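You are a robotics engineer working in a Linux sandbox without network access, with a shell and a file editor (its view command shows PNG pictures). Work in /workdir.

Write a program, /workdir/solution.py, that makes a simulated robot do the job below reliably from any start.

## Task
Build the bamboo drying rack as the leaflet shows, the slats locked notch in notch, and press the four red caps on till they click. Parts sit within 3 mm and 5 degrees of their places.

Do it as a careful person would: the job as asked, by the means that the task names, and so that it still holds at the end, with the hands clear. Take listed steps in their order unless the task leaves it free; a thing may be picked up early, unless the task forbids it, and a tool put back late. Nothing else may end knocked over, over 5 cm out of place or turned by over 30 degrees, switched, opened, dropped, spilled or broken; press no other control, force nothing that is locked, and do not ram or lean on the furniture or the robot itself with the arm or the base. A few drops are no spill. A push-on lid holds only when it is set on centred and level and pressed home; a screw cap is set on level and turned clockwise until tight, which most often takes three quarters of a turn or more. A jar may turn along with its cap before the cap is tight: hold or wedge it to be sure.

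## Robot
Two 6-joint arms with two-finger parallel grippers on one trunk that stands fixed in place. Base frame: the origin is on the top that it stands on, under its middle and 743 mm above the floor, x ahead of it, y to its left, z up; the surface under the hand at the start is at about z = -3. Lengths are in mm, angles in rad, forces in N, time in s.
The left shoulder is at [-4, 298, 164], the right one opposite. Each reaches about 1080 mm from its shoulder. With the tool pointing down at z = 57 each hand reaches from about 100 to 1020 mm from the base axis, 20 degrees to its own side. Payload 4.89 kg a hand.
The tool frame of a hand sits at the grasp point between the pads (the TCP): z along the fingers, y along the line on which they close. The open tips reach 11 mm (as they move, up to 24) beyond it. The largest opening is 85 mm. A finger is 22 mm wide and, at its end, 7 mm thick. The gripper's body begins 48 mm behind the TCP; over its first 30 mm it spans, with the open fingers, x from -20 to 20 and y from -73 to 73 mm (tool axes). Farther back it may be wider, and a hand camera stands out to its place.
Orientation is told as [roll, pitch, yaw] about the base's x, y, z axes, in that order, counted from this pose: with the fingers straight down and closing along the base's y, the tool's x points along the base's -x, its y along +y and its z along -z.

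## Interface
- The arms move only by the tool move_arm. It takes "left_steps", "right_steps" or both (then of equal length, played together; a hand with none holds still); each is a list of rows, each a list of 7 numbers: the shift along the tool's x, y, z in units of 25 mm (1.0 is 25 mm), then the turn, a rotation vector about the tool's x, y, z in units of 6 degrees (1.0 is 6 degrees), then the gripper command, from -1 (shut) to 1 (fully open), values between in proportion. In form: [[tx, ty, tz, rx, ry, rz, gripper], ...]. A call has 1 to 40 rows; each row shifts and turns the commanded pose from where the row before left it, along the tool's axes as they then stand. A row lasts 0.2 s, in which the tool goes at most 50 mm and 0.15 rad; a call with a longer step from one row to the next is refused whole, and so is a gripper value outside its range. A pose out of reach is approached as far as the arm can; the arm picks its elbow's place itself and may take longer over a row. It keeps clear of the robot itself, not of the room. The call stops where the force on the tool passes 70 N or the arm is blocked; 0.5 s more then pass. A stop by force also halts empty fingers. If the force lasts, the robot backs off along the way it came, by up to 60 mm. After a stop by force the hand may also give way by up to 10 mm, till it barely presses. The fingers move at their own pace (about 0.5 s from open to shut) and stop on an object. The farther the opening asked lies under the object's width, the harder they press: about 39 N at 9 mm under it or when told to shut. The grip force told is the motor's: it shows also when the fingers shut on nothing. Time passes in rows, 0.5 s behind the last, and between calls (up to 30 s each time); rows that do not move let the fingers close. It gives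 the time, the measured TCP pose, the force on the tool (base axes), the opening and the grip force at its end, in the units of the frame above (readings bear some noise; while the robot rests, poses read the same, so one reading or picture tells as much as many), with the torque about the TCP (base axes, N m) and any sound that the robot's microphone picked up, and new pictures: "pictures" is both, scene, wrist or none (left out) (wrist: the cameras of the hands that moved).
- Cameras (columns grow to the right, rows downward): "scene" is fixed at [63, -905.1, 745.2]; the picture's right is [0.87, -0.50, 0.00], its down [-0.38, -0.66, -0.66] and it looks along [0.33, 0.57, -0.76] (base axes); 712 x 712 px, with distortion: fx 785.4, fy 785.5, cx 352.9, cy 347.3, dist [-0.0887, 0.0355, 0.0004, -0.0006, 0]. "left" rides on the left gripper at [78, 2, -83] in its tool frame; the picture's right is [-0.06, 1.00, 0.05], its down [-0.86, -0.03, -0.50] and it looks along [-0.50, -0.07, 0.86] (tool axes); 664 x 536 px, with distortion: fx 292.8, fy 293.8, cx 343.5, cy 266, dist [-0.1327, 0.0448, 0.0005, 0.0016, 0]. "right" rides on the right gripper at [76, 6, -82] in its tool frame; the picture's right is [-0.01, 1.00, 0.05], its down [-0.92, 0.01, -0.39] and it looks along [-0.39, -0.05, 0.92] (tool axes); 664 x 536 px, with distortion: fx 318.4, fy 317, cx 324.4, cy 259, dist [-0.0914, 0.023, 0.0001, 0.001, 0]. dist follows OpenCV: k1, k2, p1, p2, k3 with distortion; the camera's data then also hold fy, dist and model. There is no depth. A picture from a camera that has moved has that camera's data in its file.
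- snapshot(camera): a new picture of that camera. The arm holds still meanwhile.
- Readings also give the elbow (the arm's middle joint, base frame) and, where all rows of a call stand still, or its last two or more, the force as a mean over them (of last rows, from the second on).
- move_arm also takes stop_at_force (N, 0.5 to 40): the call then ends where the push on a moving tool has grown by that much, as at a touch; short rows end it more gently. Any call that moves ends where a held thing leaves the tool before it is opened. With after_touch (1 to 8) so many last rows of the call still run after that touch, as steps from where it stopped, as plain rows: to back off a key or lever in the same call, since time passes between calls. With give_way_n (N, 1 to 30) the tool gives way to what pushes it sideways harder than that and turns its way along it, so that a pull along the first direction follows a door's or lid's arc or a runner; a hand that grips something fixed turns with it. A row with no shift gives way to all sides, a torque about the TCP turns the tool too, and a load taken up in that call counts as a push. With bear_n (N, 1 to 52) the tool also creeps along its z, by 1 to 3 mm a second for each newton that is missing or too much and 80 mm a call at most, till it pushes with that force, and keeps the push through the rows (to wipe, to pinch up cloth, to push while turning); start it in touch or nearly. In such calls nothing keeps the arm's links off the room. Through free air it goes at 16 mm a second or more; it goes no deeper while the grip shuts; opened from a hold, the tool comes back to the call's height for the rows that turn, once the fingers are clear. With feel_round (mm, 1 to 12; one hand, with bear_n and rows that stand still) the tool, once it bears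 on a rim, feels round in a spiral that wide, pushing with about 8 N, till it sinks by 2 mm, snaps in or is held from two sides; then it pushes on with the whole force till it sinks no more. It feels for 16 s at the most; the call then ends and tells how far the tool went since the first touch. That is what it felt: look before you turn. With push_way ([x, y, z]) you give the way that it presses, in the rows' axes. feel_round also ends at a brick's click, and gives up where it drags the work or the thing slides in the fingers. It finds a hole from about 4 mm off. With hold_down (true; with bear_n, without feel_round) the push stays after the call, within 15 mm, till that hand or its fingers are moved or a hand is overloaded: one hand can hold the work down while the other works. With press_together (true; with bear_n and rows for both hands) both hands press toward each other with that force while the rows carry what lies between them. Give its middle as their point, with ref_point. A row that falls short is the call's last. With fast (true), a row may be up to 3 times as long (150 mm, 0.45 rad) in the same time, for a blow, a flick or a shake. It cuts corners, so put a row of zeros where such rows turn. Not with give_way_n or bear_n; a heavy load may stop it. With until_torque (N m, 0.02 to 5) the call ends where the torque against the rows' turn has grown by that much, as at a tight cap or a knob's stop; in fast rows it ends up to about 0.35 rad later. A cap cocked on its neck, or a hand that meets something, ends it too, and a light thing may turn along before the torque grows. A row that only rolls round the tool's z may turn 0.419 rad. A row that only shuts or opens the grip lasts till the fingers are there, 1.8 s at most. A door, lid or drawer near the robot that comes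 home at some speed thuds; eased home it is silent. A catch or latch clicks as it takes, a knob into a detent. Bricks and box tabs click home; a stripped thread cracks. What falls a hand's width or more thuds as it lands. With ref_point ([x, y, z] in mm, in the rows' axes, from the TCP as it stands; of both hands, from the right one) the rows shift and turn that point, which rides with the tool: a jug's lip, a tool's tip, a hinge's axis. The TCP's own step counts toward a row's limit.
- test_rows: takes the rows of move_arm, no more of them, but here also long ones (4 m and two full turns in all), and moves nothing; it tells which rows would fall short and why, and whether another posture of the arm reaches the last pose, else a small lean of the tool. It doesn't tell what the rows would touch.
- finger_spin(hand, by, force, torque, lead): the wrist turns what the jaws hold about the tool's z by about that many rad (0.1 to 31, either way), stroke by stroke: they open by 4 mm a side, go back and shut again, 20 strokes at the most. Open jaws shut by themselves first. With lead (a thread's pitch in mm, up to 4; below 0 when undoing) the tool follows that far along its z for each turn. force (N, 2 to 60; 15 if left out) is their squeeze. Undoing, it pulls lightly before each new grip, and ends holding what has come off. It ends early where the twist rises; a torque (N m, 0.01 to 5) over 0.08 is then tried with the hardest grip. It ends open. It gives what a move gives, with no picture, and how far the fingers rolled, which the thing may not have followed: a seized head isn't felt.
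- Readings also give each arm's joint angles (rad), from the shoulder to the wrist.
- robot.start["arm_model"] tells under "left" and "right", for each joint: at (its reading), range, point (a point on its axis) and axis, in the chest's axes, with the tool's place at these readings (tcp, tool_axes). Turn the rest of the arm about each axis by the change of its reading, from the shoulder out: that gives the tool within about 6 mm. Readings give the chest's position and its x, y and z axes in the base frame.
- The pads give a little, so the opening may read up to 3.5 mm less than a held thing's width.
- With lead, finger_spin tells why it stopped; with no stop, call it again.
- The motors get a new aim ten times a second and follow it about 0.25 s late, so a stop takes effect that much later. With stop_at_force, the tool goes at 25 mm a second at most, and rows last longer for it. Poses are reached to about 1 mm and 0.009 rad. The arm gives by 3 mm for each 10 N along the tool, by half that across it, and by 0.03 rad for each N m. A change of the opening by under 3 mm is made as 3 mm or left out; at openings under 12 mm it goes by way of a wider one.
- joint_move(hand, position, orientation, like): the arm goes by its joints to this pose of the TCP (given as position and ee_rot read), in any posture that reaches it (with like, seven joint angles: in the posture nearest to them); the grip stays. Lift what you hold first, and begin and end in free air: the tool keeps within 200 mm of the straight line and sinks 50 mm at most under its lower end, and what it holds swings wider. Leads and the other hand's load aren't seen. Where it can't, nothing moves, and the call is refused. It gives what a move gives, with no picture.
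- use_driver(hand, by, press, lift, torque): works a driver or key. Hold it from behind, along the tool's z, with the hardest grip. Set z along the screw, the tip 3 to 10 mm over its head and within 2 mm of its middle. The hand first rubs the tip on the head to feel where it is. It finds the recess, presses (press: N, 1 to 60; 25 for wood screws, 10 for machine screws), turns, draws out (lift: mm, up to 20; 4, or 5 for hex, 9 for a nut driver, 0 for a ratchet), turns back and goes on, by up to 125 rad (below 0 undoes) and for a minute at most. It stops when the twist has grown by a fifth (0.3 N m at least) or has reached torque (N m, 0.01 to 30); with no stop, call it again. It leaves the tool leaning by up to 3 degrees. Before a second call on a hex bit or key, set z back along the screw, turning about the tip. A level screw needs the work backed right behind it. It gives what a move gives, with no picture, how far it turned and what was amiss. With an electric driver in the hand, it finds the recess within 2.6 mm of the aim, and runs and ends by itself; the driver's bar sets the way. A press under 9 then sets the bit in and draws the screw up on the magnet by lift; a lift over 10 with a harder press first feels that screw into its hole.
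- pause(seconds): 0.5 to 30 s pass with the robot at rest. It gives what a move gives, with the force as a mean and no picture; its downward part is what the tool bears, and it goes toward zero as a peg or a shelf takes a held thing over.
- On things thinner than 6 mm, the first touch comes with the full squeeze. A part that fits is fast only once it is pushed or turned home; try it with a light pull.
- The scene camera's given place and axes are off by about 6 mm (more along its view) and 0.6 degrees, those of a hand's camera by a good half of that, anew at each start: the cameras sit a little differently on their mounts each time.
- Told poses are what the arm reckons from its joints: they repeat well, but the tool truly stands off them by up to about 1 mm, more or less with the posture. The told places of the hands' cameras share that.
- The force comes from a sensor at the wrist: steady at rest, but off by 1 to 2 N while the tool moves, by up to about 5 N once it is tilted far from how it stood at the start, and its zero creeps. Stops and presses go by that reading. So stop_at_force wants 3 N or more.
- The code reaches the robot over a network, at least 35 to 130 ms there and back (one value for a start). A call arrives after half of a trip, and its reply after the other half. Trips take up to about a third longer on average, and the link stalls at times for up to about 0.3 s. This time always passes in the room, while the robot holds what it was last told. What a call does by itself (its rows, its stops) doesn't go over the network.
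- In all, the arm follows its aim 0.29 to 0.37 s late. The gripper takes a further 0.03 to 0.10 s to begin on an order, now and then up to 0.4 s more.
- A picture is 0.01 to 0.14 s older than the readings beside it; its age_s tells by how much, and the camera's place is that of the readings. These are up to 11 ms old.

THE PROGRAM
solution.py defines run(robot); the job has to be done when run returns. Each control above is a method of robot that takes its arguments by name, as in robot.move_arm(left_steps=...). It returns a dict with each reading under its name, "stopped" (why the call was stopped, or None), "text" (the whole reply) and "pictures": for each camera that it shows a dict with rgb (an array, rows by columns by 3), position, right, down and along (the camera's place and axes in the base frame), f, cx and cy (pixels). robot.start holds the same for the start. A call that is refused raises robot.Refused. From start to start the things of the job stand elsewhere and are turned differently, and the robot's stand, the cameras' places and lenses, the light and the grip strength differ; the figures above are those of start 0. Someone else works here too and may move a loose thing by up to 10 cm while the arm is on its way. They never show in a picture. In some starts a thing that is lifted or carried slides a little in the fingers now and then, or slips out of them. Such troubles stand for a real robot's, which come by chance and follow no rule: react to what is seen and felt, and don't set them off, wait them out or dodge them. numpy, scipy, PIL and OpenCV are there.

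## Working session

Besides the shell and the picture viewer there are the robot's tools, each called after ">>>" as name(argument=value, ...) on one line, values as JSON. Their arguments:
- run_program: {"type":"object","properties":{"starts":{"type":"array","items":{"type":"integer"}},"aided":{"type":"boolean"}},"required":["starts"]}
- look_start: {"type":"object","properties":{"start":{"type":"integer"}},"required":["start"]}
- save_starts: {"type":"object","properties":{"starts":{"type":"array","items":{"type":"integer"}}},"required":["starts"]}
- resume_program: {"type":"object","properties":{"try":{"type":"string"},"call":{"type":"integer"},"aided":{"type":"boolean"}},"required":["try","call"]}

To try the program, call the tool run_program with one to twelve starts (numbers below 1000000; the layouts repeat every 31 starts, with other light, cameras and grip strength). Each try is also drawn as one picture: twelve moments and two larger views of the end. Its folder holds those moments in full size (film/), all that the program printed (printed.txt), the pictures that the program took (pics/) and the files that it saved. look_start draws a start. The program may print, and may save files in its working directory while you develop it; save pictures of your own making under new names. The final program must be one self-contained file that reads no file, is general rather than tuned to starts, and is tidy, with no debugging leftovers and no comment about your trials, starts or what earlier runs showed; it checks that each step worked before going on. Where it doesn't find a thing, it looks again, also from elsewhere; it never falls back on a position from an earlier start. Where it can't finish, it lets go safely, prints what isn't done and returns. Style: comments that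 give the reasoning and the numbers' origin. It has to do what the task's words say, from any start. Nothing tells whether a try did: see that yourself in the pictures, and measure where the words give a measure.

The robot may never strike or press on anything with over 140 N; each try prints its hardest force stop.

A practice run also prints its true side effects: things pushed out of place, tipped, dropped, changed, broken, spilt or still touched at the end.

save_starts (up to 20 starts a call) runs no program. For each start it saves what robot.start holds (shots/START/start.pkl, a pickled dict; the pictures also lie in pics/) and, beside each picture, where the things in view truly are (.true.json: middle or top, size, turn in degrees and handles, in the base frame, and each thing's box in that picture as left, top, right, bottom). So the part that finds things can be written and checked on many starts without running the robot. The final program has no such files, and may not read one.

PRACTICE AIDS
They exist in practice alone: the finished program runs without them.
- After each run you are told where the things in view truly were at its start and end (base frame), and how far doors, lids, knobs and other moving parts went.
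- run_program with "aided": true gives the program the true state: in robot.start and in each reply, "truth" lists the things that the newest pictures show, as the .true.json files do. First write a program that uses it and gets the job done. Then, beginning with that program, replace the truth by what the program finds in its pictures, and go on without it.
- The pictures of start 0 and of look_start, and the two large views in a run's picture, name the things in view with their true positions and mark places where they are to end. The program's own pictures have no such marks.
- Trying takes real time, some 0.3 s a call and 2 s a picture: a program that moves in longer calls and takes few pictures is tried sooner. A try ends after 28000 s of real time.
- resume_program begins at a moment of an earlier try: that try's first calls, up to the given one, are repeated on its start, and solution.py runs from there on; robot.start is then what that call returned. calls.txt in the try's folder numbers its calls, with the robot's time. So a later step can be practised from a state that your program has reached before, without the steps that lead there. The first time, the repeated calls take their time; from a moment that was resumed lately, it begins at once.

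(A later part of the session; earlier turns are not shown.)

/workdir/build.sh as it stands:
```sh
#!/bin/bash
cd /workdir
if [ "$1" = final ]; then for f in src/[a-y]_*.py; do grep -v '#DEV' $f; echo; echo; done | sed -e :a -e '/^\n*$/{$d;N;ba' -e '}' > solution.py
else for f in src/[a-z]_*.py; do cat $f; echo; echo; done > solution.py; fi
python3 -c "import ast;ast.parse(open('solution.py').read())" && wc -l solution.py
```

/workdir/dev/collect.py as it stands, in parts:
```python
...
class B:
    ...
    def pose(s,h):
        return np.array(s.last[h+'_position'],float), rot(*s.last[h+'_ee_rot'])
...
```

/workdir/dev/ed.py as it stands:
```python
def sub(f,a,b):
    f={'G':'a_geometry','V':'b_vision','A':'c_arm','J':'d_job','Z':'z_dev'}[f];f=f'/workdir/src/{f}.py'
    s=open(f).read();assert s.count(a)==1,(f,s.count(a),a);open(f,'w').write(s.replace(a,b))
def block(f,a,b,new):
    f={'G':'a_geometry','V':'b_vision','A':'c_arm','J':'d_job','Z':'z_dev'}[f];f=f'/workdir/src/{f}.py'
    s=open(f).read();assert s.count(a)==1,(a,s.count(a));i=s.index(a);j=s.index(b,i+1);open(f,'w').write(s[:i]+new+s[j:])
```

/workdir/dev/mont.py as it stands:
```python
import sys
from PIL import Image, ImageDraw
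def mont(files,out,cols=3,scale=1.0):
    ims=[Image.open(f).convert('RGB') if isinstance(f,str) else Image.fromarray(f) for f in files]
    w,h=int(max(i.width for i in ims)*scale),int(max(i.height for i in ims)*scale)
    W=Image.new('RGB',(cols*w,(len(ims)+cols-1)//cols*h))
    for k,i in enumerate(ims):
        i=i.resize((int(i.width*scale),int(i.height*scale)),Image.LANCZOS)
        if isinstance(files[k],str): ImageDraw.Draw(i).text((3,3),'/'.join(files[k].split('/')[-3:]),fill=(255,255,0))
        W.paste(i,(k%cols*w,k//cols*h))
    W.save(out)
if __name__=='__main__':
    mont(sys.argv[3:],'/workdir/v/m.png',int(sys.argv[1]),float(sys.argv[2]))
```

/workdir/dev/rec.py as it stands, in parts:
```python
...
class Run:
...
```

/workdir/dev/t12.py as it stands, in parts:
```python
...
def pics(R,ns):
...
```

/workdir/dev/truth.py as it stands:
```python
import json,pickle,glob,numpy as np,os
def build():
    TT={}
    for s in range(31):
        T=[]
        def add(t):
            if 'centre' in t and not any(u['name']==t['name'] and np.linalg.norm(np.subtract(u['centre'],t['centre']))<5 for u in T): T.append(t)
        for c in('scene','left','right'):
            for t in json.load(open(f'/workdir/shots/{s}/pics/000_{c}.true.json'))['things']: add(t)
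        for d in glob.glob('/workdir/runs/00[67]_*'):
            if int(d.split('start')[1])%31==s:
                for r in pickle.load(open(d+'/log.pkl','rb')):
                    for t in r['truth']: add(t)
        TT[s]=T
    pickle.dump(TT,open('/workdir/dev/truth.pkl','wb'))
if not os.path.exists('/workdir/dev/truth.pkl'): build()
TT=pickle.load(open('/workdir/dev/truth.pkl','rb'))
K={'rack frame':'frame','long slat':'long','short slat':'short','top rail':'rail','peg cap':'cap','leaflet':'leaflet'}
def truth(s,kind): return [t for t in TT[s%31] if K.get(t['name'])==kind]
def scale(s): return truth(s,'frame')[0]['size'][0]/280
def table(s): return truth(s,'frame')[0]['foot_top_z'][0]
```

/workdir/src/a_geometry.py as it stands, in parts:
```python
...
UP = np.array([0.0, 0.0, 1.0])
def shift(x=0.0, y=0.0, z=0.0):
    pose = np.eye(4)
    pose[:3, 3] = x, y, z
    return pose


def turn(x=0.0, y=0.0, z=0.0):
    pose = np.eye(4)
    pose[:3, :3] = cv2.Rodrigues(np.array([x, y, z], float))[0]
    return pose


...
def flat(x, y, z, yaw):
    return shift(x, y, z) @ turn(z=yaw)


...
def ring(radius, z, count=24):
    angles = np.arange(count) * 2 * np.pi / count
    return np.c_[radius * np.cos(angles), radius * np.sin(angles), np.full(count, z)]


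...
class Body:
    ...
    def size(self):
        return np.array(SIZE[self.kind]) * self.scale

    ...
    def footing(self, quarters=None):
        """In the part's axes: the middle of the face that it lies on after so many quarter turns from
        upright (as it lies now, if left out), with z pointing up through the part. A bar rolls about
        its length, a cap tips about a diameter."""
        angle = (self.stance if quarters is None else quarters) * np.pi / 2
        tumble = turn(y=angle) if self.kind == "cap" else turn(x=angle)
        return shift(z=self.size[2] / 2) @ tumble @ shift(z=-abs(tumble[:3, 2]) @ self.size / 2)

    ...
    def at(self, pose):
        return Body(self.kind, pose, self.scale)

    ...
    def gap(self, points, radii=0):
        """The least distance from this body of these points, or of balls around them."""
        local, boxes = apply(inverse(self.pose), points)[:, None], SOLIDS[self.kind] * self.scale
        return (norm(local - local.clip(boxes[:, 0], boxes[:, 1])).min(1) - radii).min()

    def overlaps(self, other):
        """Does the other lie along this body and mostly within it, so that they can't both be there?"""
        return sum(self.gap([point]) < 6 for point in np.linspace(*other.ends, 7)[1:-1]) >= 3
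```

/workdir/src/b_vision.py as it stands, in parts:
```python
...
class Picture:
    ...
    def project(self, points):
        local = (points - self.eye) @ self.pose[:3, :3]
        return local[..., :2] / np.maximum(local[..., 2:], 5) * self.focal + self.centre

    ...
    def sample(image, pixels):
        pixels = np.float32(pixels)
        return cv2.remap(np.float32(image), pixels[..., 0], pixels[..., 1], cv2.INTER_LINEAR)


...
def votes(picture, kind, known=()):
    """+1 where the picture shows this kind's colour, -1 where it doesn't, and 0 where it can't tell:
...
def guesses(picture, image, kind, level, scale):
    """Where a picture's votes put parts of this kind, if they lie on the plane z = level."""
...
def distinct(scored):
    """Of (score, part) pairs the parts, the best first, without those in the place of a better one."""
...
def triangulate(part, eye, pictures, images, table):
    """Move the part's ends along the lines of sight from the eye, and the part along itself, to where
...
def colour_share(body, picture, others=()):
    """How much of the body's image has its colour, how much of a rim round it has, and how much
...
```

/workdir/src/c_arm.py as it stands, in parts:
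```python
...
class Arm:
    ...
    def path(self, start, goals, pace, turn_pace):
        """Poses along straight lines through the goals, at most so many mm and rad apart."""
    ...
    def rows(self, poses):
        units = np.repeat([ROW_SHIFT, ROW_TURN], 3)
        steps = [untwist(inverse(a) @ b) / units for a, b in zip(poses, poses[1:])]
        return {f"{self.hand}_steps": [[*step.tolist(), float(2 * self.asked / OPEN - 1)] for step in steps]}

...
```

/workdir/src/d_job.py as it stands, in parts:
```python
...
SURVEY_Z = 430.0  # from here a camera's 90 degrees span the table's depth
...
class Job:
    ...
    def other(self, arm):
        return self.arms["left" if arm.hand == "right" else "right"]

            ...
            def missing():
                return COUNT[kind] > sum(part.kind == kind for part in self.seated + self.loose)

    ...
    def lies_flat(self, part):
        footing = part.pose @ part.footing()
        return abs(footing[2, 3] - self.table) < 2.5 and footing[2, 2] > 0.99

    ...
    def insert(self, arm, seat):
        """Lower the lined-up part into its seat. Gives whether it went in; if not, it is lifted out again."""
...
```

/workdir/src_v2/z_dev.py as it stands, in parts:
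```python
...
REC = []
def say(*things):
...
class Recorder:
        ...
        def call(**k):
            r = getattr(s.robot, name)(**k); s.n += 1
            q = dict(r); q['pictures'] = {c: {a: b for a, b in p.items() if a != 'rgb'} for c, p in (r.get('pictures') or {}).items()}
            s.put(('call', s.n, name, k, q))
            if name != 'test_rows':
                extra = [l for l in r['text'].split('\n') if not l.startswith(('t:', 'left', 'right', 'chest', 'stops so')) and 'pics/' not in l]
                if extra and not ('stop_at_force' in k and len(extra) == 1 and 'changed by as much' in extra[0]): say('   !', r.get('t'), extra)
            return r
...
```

```bash
kill -- -$(cat /tmp/bash_jobs.1000/8f27feb2c65b/pid); cat /tmp/bash_jobs.1000/8f27feb2c65b/std*; nproc; free -g; uptime; cd /workdir/dev; timeout 120 python3 -X faulthandler -c "
import faulthandler;faulthandler.dump_traceback_later(40,repeat=True)
import sys;sys.argv=['t12.py','016_start32']
exec(open('t12.py').read())" 2>&1 | cut -c1-200 | head -50
```

```text
2
               total        used        free      shared  buff/cache   available
Mem:               3           0           3           0           0           3
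Swap:              0           0           0
 21:59:43 up  3:43,  0 users,  load average: 1.00, 0.96, 1.03
Timeout (0:00:40)!
Thread 0x00007f45658c2780 (most recent call first):
  File "<frozen abc>", line 119 in __instancecheck__
  <invalid frame>
Timeout (0:00:40)!
Thread 0x00007f45658c2780 (most recent call first):
  File "/workdir/src/a_geometry.py", line 50 in norm
  File "/workdir/src/a_geometry.py", line 205 in gap
  File "/workdir/src/a_geometry.py", line 210 in <genexpr>
  File "/workdir/src/a_geometry.py", line 210 in overlaps
  File "/workdir/src/b_vision.py", line 344 in <genexpr>
  File "/workdir/src/b_vision.py", line 344 in distinct
  File "/workdir/src/b_vision.py", line 337 in guesses
  File "/workdir/src/b_vision.py", line 375 in sightings
  File "/workdir/src/d_job.py", line 201 in take_stock
  File "<string>", line 27 in <module>
  File "<string>", line 4 in <module>
```

```bash
cd /workdir/dev && cat > e4.py <<'E'
from ed import sub, block
sub('G','''        return sum(self.gap([point]) < 6 for point in np.linspace(*other.ends, 7)[1:-1]) >= 3''','''        points = (np.linspace(*other.ends, 7)[1:-1] - self.middle) @ self.pose[:3, :3]
        return (abs(points) < self.size / 2 + 4).all(1).sum() >= 3''')
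sub('V','''        if score.max() > 0.5:
            for i, j in np.argwhere((score > 0.5) & (score >= cv2.dilate(score, np.ones((9, 7), np.uint8)))):
''','''        if score.max() > 0.55:
            for i, j in np.argwhere((score > 0.55) & (score >= cv2.dilate(score, np.ones((int(length / 3) + 5, 7), np.uint8)))):
''')
E
python3 e4.py; timeout 300 python3 -m cProfile -s cumtime t12.py 016_start32 > /tmp/o.txt; grep "^#\|^[0-9]\|INSP" /tmp/o.txt | cut -c1-220; grep "src/" /tmp/o.txt | head -5;  grep "_vision\|_geom" /tmp/o.txt | head -16
```

```text
(no output)
```

```bash
cd /workdir/dev && cat > /tmp/p.py <<'E'
import sys;sys.path.insert(0,'/workdir/dev')
from t12 import *
R=Run('016_start32');N=[n for n in sorted(R.calls) if n>0 and R.calls[n][2].get('pictures')]
P=pics(R,N[:9])
import lib
d0=lib.distinct
def d(s):
    s=list(s);t=time.time();print('n',len(s),flush=True);return d0(s[:300])
lib.distinct=d
for k in ('long','cap'):
  for p in P[:5]:
    t=time.time();im=votes(p,k);g=guesses(p,im,k,-7,0.94);print(len(g),time.time()-t,flush=True)
E
timeout 100 python3 /tmp/p.py
```

```text
n 1290
36 2.606074094772339
n 1743
40 2.3163440227508545
n 608
49 3.2722182273864746
n 276
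28 1.5281553268432617
n 644
51 2.3979029655456543
n 16
16 0.023289203643798828
n 11
11 0.017937183380126953
n 8
8 0.017270326614379883
n 11
11 0.02220463752746582
n 1
1 0.013811588287353516
```

```bash
cd /workdir/dev && cat > e5.py <<'E'
from ed import sub, block
sub('V','''    """Of (score, part) pairs the parts, the best first, without those in the place of a better one."""
    parts = []
    for _, part in sorted(scored, key=lambda entry: -entry[0]):
        if not any(other.overlaps(part) for other in parts):
''','''    """Of (score, part) pairs the best eight parts, without those in the place of a better one."""
    parts = []
    for _, part in sorted(scored, key=lambda entry: -entry[0]):
        if len(parts) < 8 and not any(other.overlaps(part) for other in parts):
''')
sub('V','table, scale)[:8]]','table, scale)]')
sub('J','self.scale, known)[:8] if','self.scale, known) if')
E
python3 e5.py; timeout 400 python3 -u -m cProfile -s cumtime t12.py 016_start32 > /tmp/o.txt; grep "^#\|^[0-9]\|INSP" /tmp/o.txt | cut -c1-200;  grep "_vision\|_geom" /tmp/o.txt | head -16
```

```text
0.8963636363636364
#0   sighted long [392.7 727.2 -0.3] 0.99 -> [379.9 728.2 -1.7] 3 [10, 13, 10, 10, 8, 11, 15, 14] 
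#0   sighted long [276.3 -160.1 -0.3] 0.99 -> [275.6 -159.6 0.3] 0 [89, 89, 52, 52, 77, 77, 52, 57] 
#0   sighted long [293.3 -194.1 -0.3] 0.99 -> [292.6 -193.0 0.3] 0 [86, 86, 48, 60, 70, 74, 43, 55] 
#0   sighted long [265.4 -236.9 -0.3] 0.99 -> [265.0 -236.4 0.2] 0 [84, 83, 40, 58, 72, 72, 43, 55] 
#0   sighted long [391.2 -658.6 -0.3] 0.99 -> [388.2 -648.6 0.2] 0 [22, 25, 21, 24, 23, 24, 21, 23] 
#0   sighted long [471.4 -954.5 -0.3] 0.99 -> [469.3 -944.1 0.2] 0 [26, 24, 21, 25, 25, 24, 24, 26] 
#0   sighted long [511.1 -666.4 -0.3] 0.99 -> [511.1 -667.5 0.2] 0 [21, 20, 17, 22, 22, 18, 20, 22] 
#0   sighted long [54.8 -673.1 -0.3] 0.99 -> [56.2 -676.5 0.2] 0 [8, 9, 5, 9, 7, 7, 7, 7] 
#0   found long [275.6 -159.6 0.3] 0 0.89
#0   found long [292.6 -193.0 0.3] 0 0.86
#0   found long [265.0 -236.4 0.2] 0 0.84
INSPECT
#0   sighted short [232.9 -369.7 -0.3] 0.99 -> [235.0 -369.2 0.8] 2 [74, 76, 36, 55, 76, 82, 27, 58] 
#0   sighted short [240.7 -412.7 -0.3] 0.99 -> [240.7 -411.9 0.2] 0 [80, 79, 48, 60, 77, 79, 42, 52] 
#0   sighted short [392.3 -455.1 -0.3] 0.99 -> [391.2 -452.5 0.1] 0 [93, 95, 52, 64, 79, 82, 59, 79] 
#0   sighted short [360.4 -350.5 -0.3] 0.99 -> [359.2 -349.8 0.3] 0 [81, 84, 44, 42, 81, 88, 41, 44] 
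#0   sighted short [340.9 -431.1 5.7] 0.47 -> [347.9 -433.0 0.2] 0 [32, 35, 29, 33, 31, 33, 27, 37] 
#0   found short [391.2 -452.5 0.1] 0 0.93
#0   found short [359.2 -349.8 0.3] 0 0.81
#0   found short [240.7 -411.9 0.2] 0 0.80
INSPECT
#0   found short [235.0 -369.2 0.8] 2 0.82
#0   sighted rail [419.1 289.7 -0.3] 0.99 -> [418.8 288.8 -1.6] 0 [100, 100, 55, 74] 
#0   sighted rail [237.1 259.3 -0.3] 0.83 -> [234.8 260.3 -1.7] 0 [86, 85, 48, 65] 
#0   found rail [418.8 288.8 -1.6] 0 1.00
#0   found rail [234.8 260.3 -1.7] 0 0.86
#0   sighted cap [398.2 -89.4 -0.3] 0.99 -> [397.1 -89.0 0.2] 0 [100, 100, 82, 85, 78, 83, 67, 75, 72, 77, 67, 72, 78, 78] [1.1 1.1 1.1 1.1]
#0   sighted cap [386.2 42.7 -0.3] 0.99 -> [386.8 44.0 0.1] 0 [99, 99, 84, 82, 79, 79, 60, 65, 75, 76, 70, 75, 75, 79] [1.1 1.1 1.1 1.1]
#0   sighted cap [420.2 188.9 -0.3] 0.99 -> [420.7 189.0 0.1] 0 [100, 100, 75, 77, 77, 72, 70, 76, 73, 82, 71, 81, 74, 76] [1.1 1.1 1.1 1.1]
#0   sighted cap [422.2 120.8 -0.3] 0.99 -> [423.0 120.3 0.1] 0 [98, 97, 79, 82, 77, 77, 69, 70, 75, 79, 81, 80, 75, 79] [1.1 1.1 1.1 1.1]
#0   sighted cap [235.3 474.6 11.7] 0.80 -> [231.8 479.6 1.2] 1 [50, 60, 46, 74, 87, 87, 67, 74, 62, 44, 40, 67, 40, 35] []
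#0   sighted cap [245.1 461.0 47.7] 0.74 -> [248.7 461.3 1.2] 1 [58, 49, 69, 57, 53, 64, 61, 56, 58, 57, 64, 48, 56, 58] []
#0   sighted cap [256.4 477.2 23.7] 0.48 -> [247.0 463.3 1.2] 1 [70, 61, 74, 88, 61, 91, 58, 75, 87, 60, 65, 65, 65, 75] [1.0]
#0   found cap [397.1 -89.0 0.2] 0 1.00
#0   found cap [420.7 189.0 0.1] 0 1.00
#0   found cap [386.8 44.0 0.1] 0 0.99
#0   found cap [423.0 120.3 0.1] 0 0.98
101.99402451515198
5228/5045    0.158    0.000    5.703    0.001 {built-in method builtins.sum}
13509/12884    0.013    0.000    0.377    0.000 {built-in method builtins.hasattr}
245457/244026    0.065    0.000    0.067    0.000 {built-in method builtins.len}
2931/2500    0.013    0.000    0.028    0.000 {built-in method __new__ of type object at 0x7fcd067d9c40}
     5220    0.479    0.000   53.540    0.010 b_vision.py:162(edge_equations)
      271    0.156    0.001   52.445    0.194 b_vision.py:202(fit)
       22    0.014    0.001   51.835    2.356 b_vision.py:390(identify)
        4    0.013    0.003   46.944   11.736 b_vision.py:371(sightings)
     5220    1.609    0.000   41.126    0.008 b_vision.py:99(outline)
       36    0.940    0.026   36.676    1.019 b_vision.py:323(guesses)
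    61956    4.757    0.000   36.052    0.001 a_geometry.py:194(hides)
     3249    3.017    0.001   13.879    0.004 b_vision.py:315(surround_score)
     3249    0.323    0.000   11.259    0.003 b_vision.py:264(top_down)
      132    0.273    0.002    9.940    0.075 b_vision.py:349(triangulate)
     9747    0.199    0.000    8.886    0.001 b_vision.py:275(patch_sum)
    66625    8.435    0.000    8.483    0.000 b_vision.py:66(project)
     3249    1.966    0.001    7.821    0.002 b_vision.py:281(band_mean)
     5185    1.482    0.000    6.237    0.001 b_vision.py:134(find_edges)
    38898    2.906    0.000    6.235    0.000 b_vision.py:91(sample)
     2877    1.145    0.000    5.664    0.002 b_vision.py:77(likeness)
```

```bash
cd /workdir/dev && cat > e6.py <<'E'
from ed import sub, block
block('V','    points = middles[:, :, None] + along','    score -= (middles','''    # Probes along its spine should show its colour, and a loop of them round it should not.
    length, width, _ = part.size
    spine = np.linspace(-1, 1, 24)[:, None] * [length / 2 - 4, 0]
    loop = ring(width / 2 + 10, 0)[:, :2] + np.sin(np.arange(24) * np.pi / 12 + np.pi / 2)[:, None] * [(length - width) / 2, 0]
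    axes = np.stack([along, np.cross(UP, along)], axis=1)
    points = (middles[:, :, None] + (np.r_[spine, loop] @ axes)[:, None]).reshape(-1, 48, 3)
    cast, voters = np.sum([[picture.sample(layer, pixels) for layer in (image, picture.clear)]
                           for picture, image in zip(pictures, images) for pixels in [picture.project(points)]], axis=0)
    score = ((cast / np.maximum(voters, 2)) @ np.repeat([1, -0.5], 24) / 24).reshape(len(ends), -1)
''')
sub('V','''np.sin(np.arange(24) * np.pi / 12 + np.pi / 2)[:, None] * [(length - width) / 2, 0]''','''ring(1, 0)[:, :2] * [(length - width) / 2, 0]''')
sub('V','if entry[0] > 0.35)','if entry[0] > 0.55)')
sub('V','''    views = [picture for picture in pictures if colour_share(guess''','''    others = [other for other in others if other.gap(np.linspace(*guess.ends, 9)) < 50]
    views = [picture for picture in pictures if colour_share(guess''')
E
python3 e6.py; (timeout 400 python3 -u t12.py 016_start32 > /tmp/o.txt &  timeout 400 python3 -u t12.py 016_start35 184 > /tmp/o2.txt; wait); cat /tmp/o.txt /tmp/o2.txt | grep -v found | cut -c1-170
```

```text
0.8963636363636364
#0   sighted long [293.9 -193.2 1.7] 1.36 -> [292.6 -193.0 0.3] 0 [86, 86, 48, 61, 70, 74, 42, 55] 
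#0   sighted long [265.4 -235.7 3.8] 1.36 -> [265.0 -236.4 0.2] 0 [84, 83, 40, 51, 72, 72, 43, 55] 
#0   sighted long [273.7 -158.7 5.7] 1.35 -> [275.6 -159.6 0.3] 0 [89, 89, 52, 52, 77, 77, 52, 57] 
#0   sighted long [209.9 -275.9 3.6] 1.33 -> [205.0 -275.7 0.3] 0 [85, 85, 58, 46, 79, 79, 57, 61] 
#0   sighted long [415.4 -532.5 3.7] 0.92 -> [413.9 -537.1 -3.8] 2 [21, 29, 23, 36, 33, 48, 25, 31] 
#0   sighted long [259.5 678.9 -0.3] 0.92 -> [258.4 678.6 0.2] 0 [24, 28, 27, 28, 17, 18, 22, 22] 
#0   sighted long [275.8 627.3 1.7] 0.77 -> [273.8 630.2 -1.7] 1 [17, 17, 20, 22, 17, 19, 14, 18] 
#0   sighted long [506.0 -664.5 8.3] 0.69 -> [508.9 -667.5 0.2] 0 [21, 20, 17, 20, 21, 20, 20, 21] 
#0   sighted short [362.7 -351.1 3.7] 1.46 -> [359.2 -349.8 0.3] 0 [81, 84, 44, 43, 81, 88, 41, 44] 
#0   sighted short [238.1 -368.1 5.6] 1.45 -> [235.0 -369.2 0.8] 2 [74, 77, 36, 55, 77, 83, 28, 58] 
#0   sighted short [244.0 -411.4 5.7] 1.42 -> [240.7 -411.9 0.2] 0 [80, 79, 48, 60, 77, 79, 42, 52] 
#0   sighted short [387.8 -453.7 1.6] 1.40 -> [391.2 -452.5 0.2] 0 [93, 95, 52, 64, 79, 81, 59, 79] 
#0   sighted short [346.4 -433.3 3.7] 0.61 -> [361.2 -435.7 0.2] 0 [35, 32, 30, 37, 32, 30, 27, 38] 
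INSPECT
#0   sighted rail [415.8 288.6 1.7] 1.33 -> [418.8 288.8 -1.7] 0 [100, 100, 54, 75] 
#0   sighted rail [233.8 257.6 3.7] 1.21 -> [234.8 260.3 -1.7] 0 [86, 85, 49, 65] 
#0   sighted cap [398.2 -89.4 -0.3] 1.49 -> [397.1 -89.0 0.2] 0 [100, 100, 82, 85, 78, 83, 67, 75, 72, 77, 67, 72, 78, 78] [1.1 1.1 1.1 1.1]
#0   sighted cap [386.2 42.7 -0.3] 1.49 -> [386.8 44.0 0.1] 0 [99, 99, 84, 82, 79, 79, 60, 65, 75, 76, 70, 75, 75, 79] [1.1 1.1 1.1 1.1]
#0   sighted cap [420.2 188.9 -0.3] 1.49 -> [420.7 189.0 0.1] 0 [100, 100, 75, 77, 77, 72, 70, 76, 73, 82, 71, 81, 74, 76] [1.1 1.1 1.1 1.1]
#0   sighted cap [422.2 120.8 -0.3] 1.49 -> [423.0 120.3 0.1] 0 [98, 97, 79, 82, 77, 77, 69, 70, 75, 79, 81, 80, 75, 79] [1.1 1.1 1.1 1.1]
#0   sighted cap [234.4 475.9 7.7] 0.97 -> [231.8 479.6 1.2] 1 [53, 62, 71, 76, 86, 84, 63, 74, 62, 75, 38, 45, 40, 39] []
#0   sighted cap [246.7 457.9 51.7] 0.95 -> [248.7 461.2 1.2] 1 [56, 52, 66, 60, 54, 64, 58, 55, 58, 58, 64, 46, 50, 57] []
#0   sighted cap [359.0 434.9 3.7] 0.78 -> [356.5 442.9 1.2] 1 [64, 67, 33, 45, 50, 45, 80, 75, 61, 64, 70, 70, 52, 45] [1.0]
#0   sighted cap [257.7 474.2 27.7] 0.66 -> [247.5 463.4 1.2] 1 [63, 62, 80, 85, 55, 91, 82, 77, 87, 60, 67, 65, 67, 75] [1.0]
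74.56689500808716
0.2080503144654088
#0   sighted long [347.5 -383.5 5.8] 1.28 -> [346.8 -384.0 -1.5] 3 [53, 50, 60, 73, 63, 55, 82, 80] 
#0   sighted long [389.3 -506.3 5.8] 1.28 -> [390.6 -508.3 0.4] 0 [87, 88, 70, 67, 79, 81, 69, 67] 
#0   sighted long [-88.5 162.0 10.4] 0.97 -> [-105.1 168.5 0.5] 2 [33, 29, 17, 35, 43, 43, 18, 38] 
#0   sighted long [416.7 539.8 -0.2] 0.96 -> [419.8 537.1 0.4] 0 [22, 27, 17, 16, 16, 18, 21, 22] 
#0   sighted long [-49.4 -149.9 10.9] 0.86 -> [-65.1 -149.4 0.4] 2 [26, 31, 15, 34, 40, 41, 16, 36] 
#0   sighted long [181.8 460.6 3.8] 0.81 -> [178.8 465.4 -1.5] 1 [16, 20, 20, 21, 16, 16, 16, 19] 
#0   sighted long [401.5 481.0 13.8] 0.80 -> [399.9 481.0 -1.5] 3 [15, 16, 13, 12, 17, 17, 19, 15] 
#0   sighted long [319.1 381.7 -0.2] 0.80 -> [313.4 374.7 0.4] 2 [12, 13, 11, 11, 16, 17, 11, 14] 
INSPECT
#0   sighted short [421.9 -448.9 7.8] 1.42 -> [418.8 -450.2 0.4] 0 [81, 80, 45, 51, 80, 81, 49, 64] 
#0   sighted short [431.7 -415.9 5.8] 1.41 -> [434.7 -416.6 0.4] 0 [79, 80, 48, 56, 76, 80, 52, 60] 
#0   sighted short [366.1 -556.9 7.8] 1.36 -> [368.6 -557.7 0.4] 0 [85, 87, 55, 56, 79, 79, 65, 61] 
#0   sighted short [535.2 -555.6 3.7] 1.33 -> [539.7 -555.7 -0.2] 0 [85, 91, 60, 68, 76, 81, 70, 72] 
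#0   sighted short [439.2 -559.8 3.8] 0.59 -> [440.4 -559.7 0.4] 0 [38, 39, 37, 34, 41, 42, 35, 34] 
#0   sighted rail [331.4 86.0 1.8] 1.30 -> [332.9 86.4 -1.4] 0 [86, 90, 57, 62] 
#0   sighted rail [295.9 118.0 1.8] 1.28 -> [295.6 118.5 -1.6] 0 [90, 91, 39, 67] 
#0   sighted rail [326.9 82.4 27.5] 0.82 -> [332.9 86.4 -1.4] 0 [86, 56, 57, 37] 
#0   sighted rail [297.0 80.5 20.5] 0.68 -> [302.0 82.9 -1.4] 0 [60, 41, 46, 26] 
#0   sighted cap [443.6 17.9 -0.2] 1.49 -> [443.7 17.8 0.3] 0 [100, 100, 85, 86, 72, 78, 68, 81, 74, 88, 68, 76, 82, 82] [1.1 1.1 1.1 1.1]
#0   sighted cap [406.7 -247.3 -0.2] 1.49 -> [406.6 -247.4 0.4] 0 [96, 97, 73, 74, 70, 70, 62, 68, 76, 80, 75, 75, 66, 68] [1.1 1.1 1.1 1.1 1.1 1.1 1.1]
#0   sighted cap [492.8 -189.3 -0.2] 1.49 -> [492.0 -188.3 0.4] 0 [99, 98, 71, 71, 72, 79, 62, 79, 68, 70, 75, 87, 76, 73] [1.1 1.1 1.1 1.1 1.1]
#0   sighted cap [468.7 -57.1 -0.2] 1.49 -> [469.0 -56.3 0.4] 0 [100, 100, 81, 84, 77, 74, 83, 85, 76, 79, 71, 74, 88, 88] [1.1 1.1 1.1]
#0   sighted cap [270.8 275.1 19.8] 1.33 -> [262.7 285.9 1.4] 1 [43, 50, 45, 45, 35, 46, 38, 47, 59, 49, 41, 47, 34, 47] [1.0 1.0]
#0   sighted cap [284.4 304.2 -0.2] 0.95 -> [282.0 297.7 1.4] 1 [43, 30, 51, 55, 48, 49, 43, 47, 42, 39, 36, 32, 45, 51] []
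#0   sighted cap [288.9 293.6 15.8] 0.90 -> [282.1 297.3 1.4] 1 [44, 38, 59, 57, 42, 60, 36, 42, 42, 37, 45, 28, 51, 58] []
#0   sighted cap [758.0 -97.4 19.8] 0.69 -> [761.4 -89.1 1.4] 1 [68, 48, 73, 65, 63, 75, 71, 60, 82, 68, 67, 78, 65, 72] []
88.5858256816864
```

```bash
cd /workdir/dev && cat > e7.py <<'E'
from ed import sub, block
sub('V','''    most pictures vote for it. Gives their mean vote and the part there."""''','''    most pictures vote for it. Its match is then their vote: 1.5 at the most, 0.5 on a plain patch of colour."""''')
sub('V','''    pose = flat(*middles[i, j], np.arctan2(y, x)) @ turn(y=-np.arcsin(z)) @ shift(z=-part.size[2] / 2)
    return score[i, j], part.at(pose)
''','''    part = part.at(flat(*middles[i, j], np.arctan2(y, x)) @ turn(y=-np.arcsin(z)) @ shift(z=-part.size[2] / 2))
    part.match = score[i, j]
    return part
''')
sub('V','''    for score, part in found: part.score = score  #DEV
    return distinct(entry for entry in found if entry[0] > 0.55)''','''    return distinct((part.match, part) for part in found if part.match > 0.55)''')
sub('J','g.middle, g.score,','g.middle, g.match,')
sub('J','''            for part in distinct((part.match + 0.2 * self.lies_flat(part), part) for part in parts):
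                if not missing() or any(''','''            for part in distinct((guess.match + part.match, part) for guess, part in zip(seen, parts)):
                if not missing() or part.match < 0.4 or any(''')
sub('J','''        _, guess = triangulate(part.at(part.pose @ part.footing()), part.middle + SURVEY_Z * UP, pictures,
                               [votes(''','''        guess = triangulate(part.at(part.pose @ part.footing()), part.middle + SURVEY_Z * UP, pictures,
                            [votes(''')
sub('J',"guess.middle, _, '->'","guess.middle, guess.match, '->'")
sub('J',"for g, p in zip(seen, parts): say(","for g, p in list(zip(seen, parts))[:0 if untouched else 3]: say(")
sub('Z','''        def call(**k):
''','''        def call(**k):
            h = 'left' if 'left_steps' in k else 'right'; rows = k.get(h + '_steps'); arm = JOB and JOB[0].arms[h]
            if name == 'move_arm' and arm and arm.held and len(rows) > 8 and 'stop_at_force' not in k and not hasattr(arm.held, 'tried') and not arm.held.match:
                arm.held.tried = True
                if s.rng.random() < DROP.get(arm.held.kind, 0) and s.drops < DROP['max'] and s.n > s.last + DROP['gap']:
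                    s.drops += 1; s.last = s.n; i = int(s.rng.integers(2, max(4, len(rows) - 3)))
                    g = 2 * (arm.opening + 6) / 85 - 1
                    raw(**{h + '_steps': rows[:i] + [r[:6] + [g] for r in rows[i:i + 2]]})
                    say('DROP', arm.held.kind, i, len(rows))
                    return dict(raw(**{h + '_steps': [[0.] * 6 + [g]] + [[0.] * 6 + [-1.]] * 3}), stopped='dropped')
            return raw(**k)
        def raw(**k):
''')
sub('Z','''REC = []
''','''REC = []; JOB = []
DROP = dict(long=.3, short=.3, rail=.5, cap=.4, max=7, gap=90)
''')
sub('Z','''        REC[:] = [s];''','''        s.rng = np.random.default_rng(int(abs(sum(robot.start['right_position'])) * 10)); s.drops = 0; s.last = -999
        REC[:] = [s];''')
sub('J','''    job = Job(robot)
''','''    job = Job(robot)
    JOB[:] = [job]  #DEV
''')
E
python3 e7.py; cd ..; ./build.sh
```

```text
1654 solution.py
```

>>> run_program(starts=[35,39,32,59], aided=true)

```text
start 35: the program ran to its end; ended at 1168 s after 480 calls; force stops 0; side effects: lat cap0 is still touched; picture: runs/017_start35/film.png
truly, at the start (base frame, mm): rack frame middle [327.0, -90.0, 19.0], turned -79.0 degrees; long slat middle [339.0, -286.0, 0.0], turned -1.0 degrees; short slat middle [420.0, -450.0, 0.0], turned 1.0 degrees; long slat middle [340.0, -337.0, 0.0], turned 9.0 degrees; short slat middle [435.0, -416.0, 0.0], turned 3.0 degrees; long slat middle [389.0, -368.0, 0.0], turned 12.0 degrees; short slat middle [369.0, -557.0, 0.0], turned 16.0 degrees; long slat middle [391.0, -508.0, 0.0], turned 12.0 degrees; short slat middle [540.0, -555.0, 0.0], turned 9.0 degrees; top rail middle [297.0, 119.0, -2.0], turned 7.0 degrees; top rail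 middle [334.0, 86.0, -2.0], turned 6.0 degrees; peg cap middle [445.0, 17.0, 0.0], turned 92.0 degrees; peg cap middle [408.0, -247.0, 0.0], turned 15.0 degrees; peg cap middle [470.0, -57.0, 0.0], turned 99.0 degrees; peg cap middle [493.0, -189.0, 0.0], turned 94.0 degrees; pink food colour bottle middle [543.0, -790.0, 399.0], turned -83.0 degrees
truly, at the end (base frame, mm): rack frame middle [261.0, -108.0, 19.0], turned -80.0 degrees; long slat middle [317.0, -98.0, 11.0], turned 100.0 degrees; short slat middle [265.0, -131.0, 17.0], turned 10.0 degrees; long slat middle [280.0, -105.0, 11.0], turned -80.0 degrees; short slat middle [274.0, -178.0, 17.0], turned 10.0 degrees; long slat middle [243.0, -111.0, 11.0], turned 100.0 degrees; short slat middle [257.0, -84.0, 17.0], turned 10.0 degrees; long slat middle [205.0, -118.0, 11.0], turned 100.0 degrees; short slat middle [248.0, -38.0, 17.0], turned 10.0 degrees; top rail middle [168.0, -124.0, 31.0], turned 100.0 degrees; top rail middle [354.0, -91.0, 31.0], turned -80.0 degrees; peg cap middle [299.0, -381.0, 541.0], turned 92.0 degrees; peg cap middle [375.0, -205.0, 44.0], turned -19.0 degrees; peg cap middle [470.0, -57.0, 0.0], turned 99.0 degrees; peg cap middle [188.0, -239.0, 44.0], turned -106.0 degrees
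long slat: the part has slipped out of the fingers
short slat: the part has slipped out of the fingers
rail: the part has slipped out of the fingers
cap: the part has slipped out of the fingers
cap: the part doesn't lie in the fingers as it was taken
CRASH AttributeError("'Job' object has no attribute 'robot'")
CRASH AttributeError("'Job' object has no attribute 'robot'")
Not done. Still to fit: 2 x cap

start 39: the program ran to its end; ended at 579 s after 295 calls; force stops 0; side effects: lat short3 is still touched; picture: runs/017_start39/film.png
truly, at the start (base frame, mm): rack frame middle [331.0, 35.0, 25.0], turned -89.0 degrees; long slat middle [314.0, -163.0, 6.0], turned -5.0 degrees; short slat middle [371.0, -437.0, 6.0], turned -2.0 degrees; long slat middle [553.0, -337.0, 6.0], turned 7.0 degrees; short slat middle [408.0, -500.0, 6.0], turned 7.0 degrees; long slat middle [378.0, -244.0, 6.0], turned -1.0 degrees; short slat middle [284.0, -385.0, 6.0], turned -8.0 degrees; long slat middle [358.0, -281.0, 6.0], turned 1.0 degrees; short slat middle [378.0, -205.0, 6.0], turned -3.0 degrees; top rail middle [370.0, 281.0, 4.0], turned 14.0 degrees; top rail middle [454.0, 217.0, 4.0], turned -2.0 degrees; peg cap middle [509.0, 121.0, 6.0], turned -52.0 degrees; peg cap middle [462.0, -12.0, 6.0], turned 71.0 degrees; peg cap middle [498.0, 157.0, 6.0], turned -79.0 degrees; peg cap middle [505.0, -48.0, 6.0], turned 82.0 degrees; pink food colour bottle middle [474.0, -672.0, 405.0], turned -90.0 degrees
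truly, at the end (base frame, mm): rack frame middle [331.0, 35.0, 25.0], turned -89.0 degrees; long slat middle [389.0, 36.0, 18.0], turned 91.0 degrees; short slat middle [371.0, -437.0, 6.0], turned -2.0 degrees; long slat middle [274.0, 35.0, 18.0], turned 91.0 degrees; short slat middle [408.0, -500.0, 6.0], turned 7.0 degrees; long slat middle [351.0, 36.0, 18.0], turned 90.0 degrees; short slat middle [284.0, -385.0, 6.0], turned -8.0 degrees; long slat middle [312.0, 36.0, 18.0], turned 91.0 degrees; short slat middle [301.0, -380.0, 540.0], turned 0.0 degrees; top rail middle [370.0, 281.0, 4.0], turned 14.0 degrees; top rail middle [454.0, 217.0, 4.0], turned -2.0 degrees; peg cap middle [509.0, 121.0, 6.0], turned -52.0 degrees; peg cap middle [462.0, -12.0, 6.0], turned 71.0 degrees; peg cap middle [498.0, 157.0, 6.0], turned -79.0 degrees; peg cap middle [505.0, -48.0, 6.0], turned 82.0 degrees; lid middle [474.0, -672.0, 449.0], turned -90.0 degrees
long slat: the part has slipped out of the fingers
short slat: the part has slipped out of the fingers
short slat: the fingers met something beside the part
CRASH AttributeError("'Job' object has no attribute 'robot'")
CRASH AttributeError("'Job' object has no attribute 'robot'")
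Not done. Still to fit: 4 x short slat, 2 x rail, 4 x cap

start 32: the program ran to its end; ended at 1585 s after 640 calls; force stops 0; side effects: lat cap2 is still touched; picture: runs/017_start32/film.png
truly, at the start (base frame, mm): rack frame middle [242.0, 23.0, 19.0], turned -97.0 degrees; long slat middle [275.0, -159.0, 0.0], turned -5.0 degrees; short slat middle [359.0, -349.0, 0.0], turned -21.0 degrees; long slat middle [292.0, -193.0, 0.0], turned -7.0 degrees; short slat middle [234.0, -367.0, 0.0], turned -2.0 degrees; long slat middle [264.0, -236.0, 0.0], turned -7.0 degrees; short slat middle [240.0, -411.0, 0.0], turned -6.0 degrees; long slat middle [205.0, -275.0, 0.0], turned -7.0 degrees; short slat middle [390.0, -452.0, 0.0], turned 0.0 degrees; top rail middle [418.0, 289.0, -2.0], turned 171.0 degrees; top rail middle [234.0, 261.0, -2.0], turned -5.0 degrees; peg cap middle [420.0, 189.0, 0.0], turned 52.0 degrees; peg cap middle [422.0, 120.0, 0.0], turned -126.0 degrees; peg cap middle [386.0, 44.0, 0.0], turned 95.0 degrees; peg cap middle [396.0, -89.0, 0.0], turned 145.0 degrees; leaflet middle [565.0, -59.0, 125.0], turned -97.0 degrees
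truly, at the end (base frame, mm): rack frame middle [244.0, 23.0, 19.0], turned -97.0 degrees; long slat middle [300.0, 17.0, 12.0], turned 83.0 degrees; short slat middle [235.0, -46.0, 17.0], turned -7.0 degrees; long slat middle [263.0, 21.0, 12.0], turned 83.0 degrees; short slat middle [241.0, 0.0, 17.0], turned -7.0 degrees; long slat middle [225.0, 26.0, 12.0], turned 83.0 degrees; short slat middle [247.0, 47.0, 17.0], turned -7.0 degrees; long slat middle [188.0, 30.0, 12.0], turned 83.0 degrees; short slat middle [253.0, 94.0, 17.0], turned -7.0 degrees; top rail middle [337.0, 12.0, 30.0], turned -97.0 degrees; top rail middle [150.0, 35.0, 30.0], turned 83.0 degrees; peg cap middle [420.0, 189.0, 0.0], turned 52.0 degrees; peg cap middle [422.0, 120.0, 0.0], turned -126.0 degrees; peg cap middle [300.0, 380.0, 541.0], turned 95.0 degrees; peg cap middle [323.0, -102.0, 45.0], turned 93.0 degrees; pink food colour bottle middle [315.0, -672.0, 399.0], turned -97.0 degrees
long slat: the part has slipped out of the fingers
long slat: the part has slipped out of the fingers
long slat: the part has slipped out of the fingers
rail: the part has slipped out of the fingers
rail: the part has slipped out of the fingers
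rail: the part has slipped out of the fingers
rail: the part has slipped out of the fingers
cap: the part doesn't lie in the fingers as it was taken
CRASH AttributeError("'Job' object has no attribute 'robot'")
CRASH AttributeError("'Job' object has no attribute 'robot'")
Not done. Still to fit: 3 x cap

start 59: the program ran to its end; ended at 1069 s after 668 calls; force stops 0; side effects: none; picture: runs/017_start59/film.png
truly, at the start (base frame, mm): rack frame middle [304.0, -41.0, 24.0], turned -96.0 degrees; long slat middle [305.0, -222.0, 3.0], turned -3.0 degrees; short slat middle [298.0, -395.0, 3.0], turned -10.0 degrees; long slat middle [323.0, -276.0, 3.0], turned -9.0 degrees; short slat middle [286.0, -444.0, 3.0], turned -6.0 degrees; long slat middle [299.0, -303.0, 3.0], turned 171.0 degrees; short slat middle [276.0, -496.0, 3.0], turned -5.0 degrees; long slat middle [312.0, -354.0, 3.0], turned -6.0 degrees; short slat middle [236.0, -557.0, 3.0], turned -12.0 degrees; top rail middle [387.0, 221.0, 1.0], turned -7.0 degrees; top rail middle [424.0, 148.0, 1.0], turned -10.0 degrees; peg cap middle [462.0, 22.0, 3.0], turned 86.0 degrees; peg cap middle [466.0, 99.0, 3.0], turned -44.0 degrees; peg cap middle [450.0, -140.0, 3.0], turned 43.0 degrees; peg cap middle [474.0, -11.0, 3.0], turned -170.0 degrees; leaflet middle [601.0, -133.0, 127.0], turned -97.0 degrees
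truly, at the end (base frame, mm): rack frame middle [303.0, -41.0, 24.0], turned -96.0 degrees; long slat middle [367.0, -48.0, 16.0], turned 84.0 degrees; short slat middle [302.0, -238.0, 1.0], turned -2.0 degrees; long slat middle [324.0, -44.0, 16.0], turned 84.0 degrees; short slat middle [286.0, -444.0, 3.0], turned -6.0 degrees; long slat middle [282.0, -39.0, 16.0], turned -96.0 degrees; short slat middle [276.0, -496.0, 3.0], turned -5.0 degrees; long slat middle [239.0, -35.0, 16.0], turned 84.0 degrees; short slat middle [236.0, -557.0, 3.0], turned -12.0 degrees; top rail middle [387.0, 221.0, 1.0], turned -7.0 degrees; top rail middle [424.0, 148.0, 1.0], turned -10.0 degrees; peg cap middle [462.0, 22.0, 3.0], turned 86.0 degrees; peg cap middle [466.0, 99.0, 3.0], turned -44.0 degrees; peg cap middle [450.0, -140.0, 3.0], turned 43.0 degrees; peg cap middle [474.0, -11.0, 3.0], turned -170.0 degrees; lid middle [359.0, -749.0, 445.0], turned -97.0 degrees
short slat: the part has slipped out of the fingers
short slat: the hands find no place to turn the part over
short slat: the hands find no place to turn the part over
short slat: the hands find no place to turn the part over
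short slat: the hands find no place to turn the part over
short slat: the hands find no place to turn the part over
short slat: the hands find no place to turn the part over
short slat: the hands find no place to turn the part over
Stopped: a short slat isn't in after 8 tries
Not done. Still to fit: 4 x short slat, 2 x rail, 4 x cap
```

```bash
cd /workdir && cat > dev/ev.sh <<'E'
#!/bin/bash
# events of a run
for r in "$@"; do echo "== $r"; grep -E "DROP|TROUBLE|left the tool|leant|inspected|any hold|hand over|tipping|set down|passed its|blocked|Error|drag" /workdir/runs/$r/say.txt | sed 's/; the commanded pose is now the measured one//; s/stopped in row/row/' | grep -v "TROUBLE the part has slipped" | cut -c1-210; done
E
chmod +x dev/ev.sh; dev/ev.sh 017_start35 017_start39 017_start32 017_start59 | uniq -f1
```

```text
== 017_start35
#49 DROP long 10 25
#86   inspected 5 long [315.0 -198.9 31.7] 0.91 -> [315.8 -196.9 29.5] 0 [2.9 0.9] [36, 82, 36, 52, 39, 77, 32, 53] 
#87   any hold right long 0 [315.8 -196.9 29.5] [0.0 0.0 26.3] [0.0 0.0] berth 304.09 room 5.00
#95   set down [339.2 -285.4 0.4] 0 1.23
#182 DROP short 7 20
#219   inspected 5 short [333.5 -415.7 5.6] 1.39 -> [329.1 -415.5 0.7] 0 [0.0 0.0] [95, 95, 42, 55, 81, 80, 36, 58] 
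#319 DROP rail 16 24
#357   inspected 5 rail [305.1 -153.1 41.7] 1.02 -> [305.4 -152.1 30.9] 0 [0.0 -0.5] [25, 89, 29, 44] 
#358   any hold right rail 0 [305.4 -152.1 30.9] [-0.0 0.0 26.3] [0.0 0.0] berth 307.75 room 4.31
#366   set down [339.2 -285.4 -1.5] 0 -0.22
#413 DROP cap 21 28
#450   inspected 5 cap [254.4 -270.1 -0.3] 1.46 -> [254.7 -269.8 0.3] 0 [0.0 -0.0] [99, 99, 56, 66, 69, 73, 64, 73, 62, 66, 57, 67, 63, 67] [1.1 1.1 1.0 1.0 1.1]
#478 TROUBLE the part doesn't lie in the fingers as it was taken
AttributeError: 'Job' object has no attribute 'robot'. Did you mean: 'room'?
== 017_start39
#84 DROP long 4 21
#119   inspected 5 long [327.9 -280.9 11.6] 1.36 -> [334.2 -280.8 6.8] 0 [-0.0 -0.0] [90, 89, 46, 64, 73, 72, 40, 56] 
#167    ! 431.30 ['row 5 (right hand): the held thing left the tool']
#202   inspected 5 short [369.7 -237.5 11.7] 1.41 -> [373.9 -237.5 6.7] 2 [-0.0 -0.0] [74, 73, 43, 51, 90, 90, 39, 51] 
#203   any hold right short 2 [373.9 -237.5 6.7] [0.0 0.0 26.3] [0.0 0.0] berth 131.51 room 4.53
#283   hand over [320.0 -180.0 86.3] 0.00 0.00 [314.1 -163.7 5.1]
#290 TROUBLE the fingers met something beside the part
AttributeError: 'Job' object has no attribute 'robot'. Did you mean: 'room'?
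== 017_start32
#43   inspected 10 short [234.6 -368.0 7.7] 1.38 -> [234.8 -368.1 0.2] 0 [0.0 0.0] [74, 77, 39, 53, 74, 76, 36, 54] 
#87 DROP long 6 23
#123   inspected 5 long [301.1 -210.2 5.6] 1.37 -> [307.0 -209.9 0.6] 0 [0.0 -0.0] [93, 93, 37, 60, 75, 74, 43, 51] 
#143   any hold right long 0 [205.4 -275.5 0.5] [-25.1 0.0 28.7] [21.0 -0.0] berth 63.98 room 4.46
#153   set down [275.7 -158.8 0.4] 0 1.25
#162    ! 435.20 ['row 7 (right hand): the held thing left the tool']
#197   inspected 5 long [286.3 -159.4 5.7] 1.37 -> [286.9 -159.1 1.0] 0 [-0.0 -0.0] [93, 93, 50, 52, 79, 78, 33, 61] 
#205 DROP long 2 23
#241   inspected 5 long [286.4 -158.2 5.7] 1.38 -> [287.2 -157.8 0.7] 0 [-0.0 -0.0] [93, 93, 46, 53, 80, 79, 35, 61] 
#282   any hold right short 0 [234.8 -368.1 0.2] [-43.5 0.0 28.3] [14.0 -0.0] berth 21.64 room 4.28
#292   set down [275.7 -158.8 0.4] 0 -0.39
#312   any hold right short 0 [240.3 -411.9 -0.1] [-65.8 -4.1 30.6] [7.0 9.9] berth 19.32 room 4.27
#322   set down [275.7 -158.8 0.4] 0 -1.48
#343   any hold right short 0 [391.0 -452.3 0.1] [-15.5 8.1 32.9] [7.0 -19.8] berth 21.66 room 4.41
#353   set down [275.7 -158.8 0.4] 0 -0.46
#384    ! 955.30 ['row 9 (left hand): the held thing left the tool']
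#419   inspected 5 rail [333.5 290.4 3.7] 1.32 -> [334.5 290.6 -1.1] 0 [0.0 -0.0] [100, 100, 35, 50] 
#429 DROP rail 12 20
#465   inspected 5 rail [305.3 91.2 31.7] 1.10 -> [305.7 89.4 31.1] 0 [-0.0 -0.5] [27, 97, 26, 57] 
#466   any hold left rail 0 [305.7 89.4 31.1] [0.0 0.0 26.3] [0.0 0.0] berth 301.70 room 3.91
#473    ! 1173.30 ['row 6 (left hand): the held thing left the tool']
#508   inspected 5 rail [276.7 -158.7 3.7] 1.33 -> [278.1 -158.5 -1.3] 0 [-0.0 0.0] [99, 99, 34, 45] 
#533   any hold left rail 0 [234.4 260.2 -1.6] [-5.8 0.0 28.3] [14.0 -0.0] berth 432.67 room 4.27
#542 DROP rail 16 31
#578   inspected 5 rail [303.2 97.4 27.6] 1.10 -> [302.5 96.8 30.3] 0 [-6.0 0.6] [33, 93, 37, 46] 
#579   any hold left rail 0 [302.5 96.8 30.3] [-2.9 0.0 27.5] [7.0 -0.0] berth 317.94 room 4.26
#587   set down [275.7 -158.8 -1.5] 0 0.11
#638 TROUBLE the part doesn't lie in the fingers as it was taken
AttributeError: 'Job' object has no attribute 'robot'. Did you mean: 'room'?
== 017_start59
#83   any hold right long 0 [298.6 -303.7 1.7] [-19.0 0.0 26.3] [0.0 0.0] berth 137.35 room 3.72
#93   set down [305.3 -221.5 1.9] 0 -0.15
#115   any hold right long 0 [312.4 -353.7 1.6] [-2.9 0.0 27.5] [7.0 -0.0] berth 106.79 room 3.56
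#125   set down [305.3 -221.5 1.9] 0 0.09
#153   any hold right short 0 [298.0 -395.7 2.5] [-17.4 0.0 27.5] [7.0 -0.0] berth 90.59 room 4.56
#163   set down [305.3 -221.5 1.9] 0 0.52
#172    ! 406.60 ['row 4 (right hand): the held thing left the tool']
#208   inspected 5 short [300.8 -237.9 4.8] 1.30 -> [302.3 -237.6 0.5] 1 [-0.0 0.0] [35, 57, 96, 95, 33, 45, 71, 72] 
#209   any hold right short 1 [302.3 -237.6 0.5] [0.0 0.0 26.3] [0.0 0.0] berth 175.99 room 4.60
#246 TROUBLE the hands find no place to turn the part over
#278   inspected 5 short [301.3 -238.2 6.8] 1.30 -> [302.2 -237.7 0.3] 1 [0.0 -0.0] [36, 55, 96, 96, 34, 44, 72, 71] 
#279   any hold right short 1 [302.2 -237.7 0.3] [0.0 0.0 26.3] [0.0 0.0] berth 175.94 room 4.46
#316 TROUBLE the hands find no place to turn the part over
#348   inspected 5 short [300.8 -238.0 4.8] 1.30 -> [302.4 -237.7 0.3] 1 [0.0 -0.0] [35, 61, 96, 96, 34, 43, 70, 69] 
#349   any hold right short 1 [302.4 -237.7 0.3] [0.0 0.0 26.3] [0.0 0.0] berth 175.91 room 4.46
#386 TROUBLE the hands find no place to turn the part over
#419   inspected 5 short [302.0 -237.9 8.8] 1.30 -> [302.2 -237.7 0.3] 1 [0.0 -0.0] [37, 56, 97, 97, 34, 46, 73, 71] 
#420   any hold right short 1 [302.2 -237.7 0.3] [0.0 0.0 26.3] [0.0 0.0] berth 175.91 room 4.47
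#457 TROUBLE the hands find no place to turn the part over
#489   inspected 5 short [301.9 -238.3 8.8] 1.30 -> [302.2 -237.7 0.4] 1 [0.0 -0.0] [41, 56, 95, 95, 33, 44, 72, 71] 
#490   any hold right short 1 [302.2 -237.7 0.4] [0.0 0.0 26.3] [0.0 0.0] berth 175.91 room 4.56
#527 TROUBLE the hands find no place to turn the part over
#560   inspected 5 short [300.7 -238.3 4.8] 1.30 -> [302.1 -237.7 0.2] 1 [0.0 -0.0] [36, 58, 96, 96, 33, 44, 72, 73] 
#561   any hold right short 1 [302.1 -237.7 0.2] [0.0 0.0 26.3] [0.0 0.0] berth 175.93 room 4.33
#598 TROUBLE the hands find no place to turn the part over
#630   inspected 5 short [301.2 -238.0 6.8] 1.29 -> [302.4 -237.6 0.5] 1 [0.0 0.0] [36, 60, 97, 97, 34, 44, 72, 72] 
#631   any hold right short 1 [302.4 -237.6 0.5] [0.0 0.0 26.3] [0.0 0.0] berth 175.98 room 4.63
#668 TROUBLE the hands find no place to turn the part over
```

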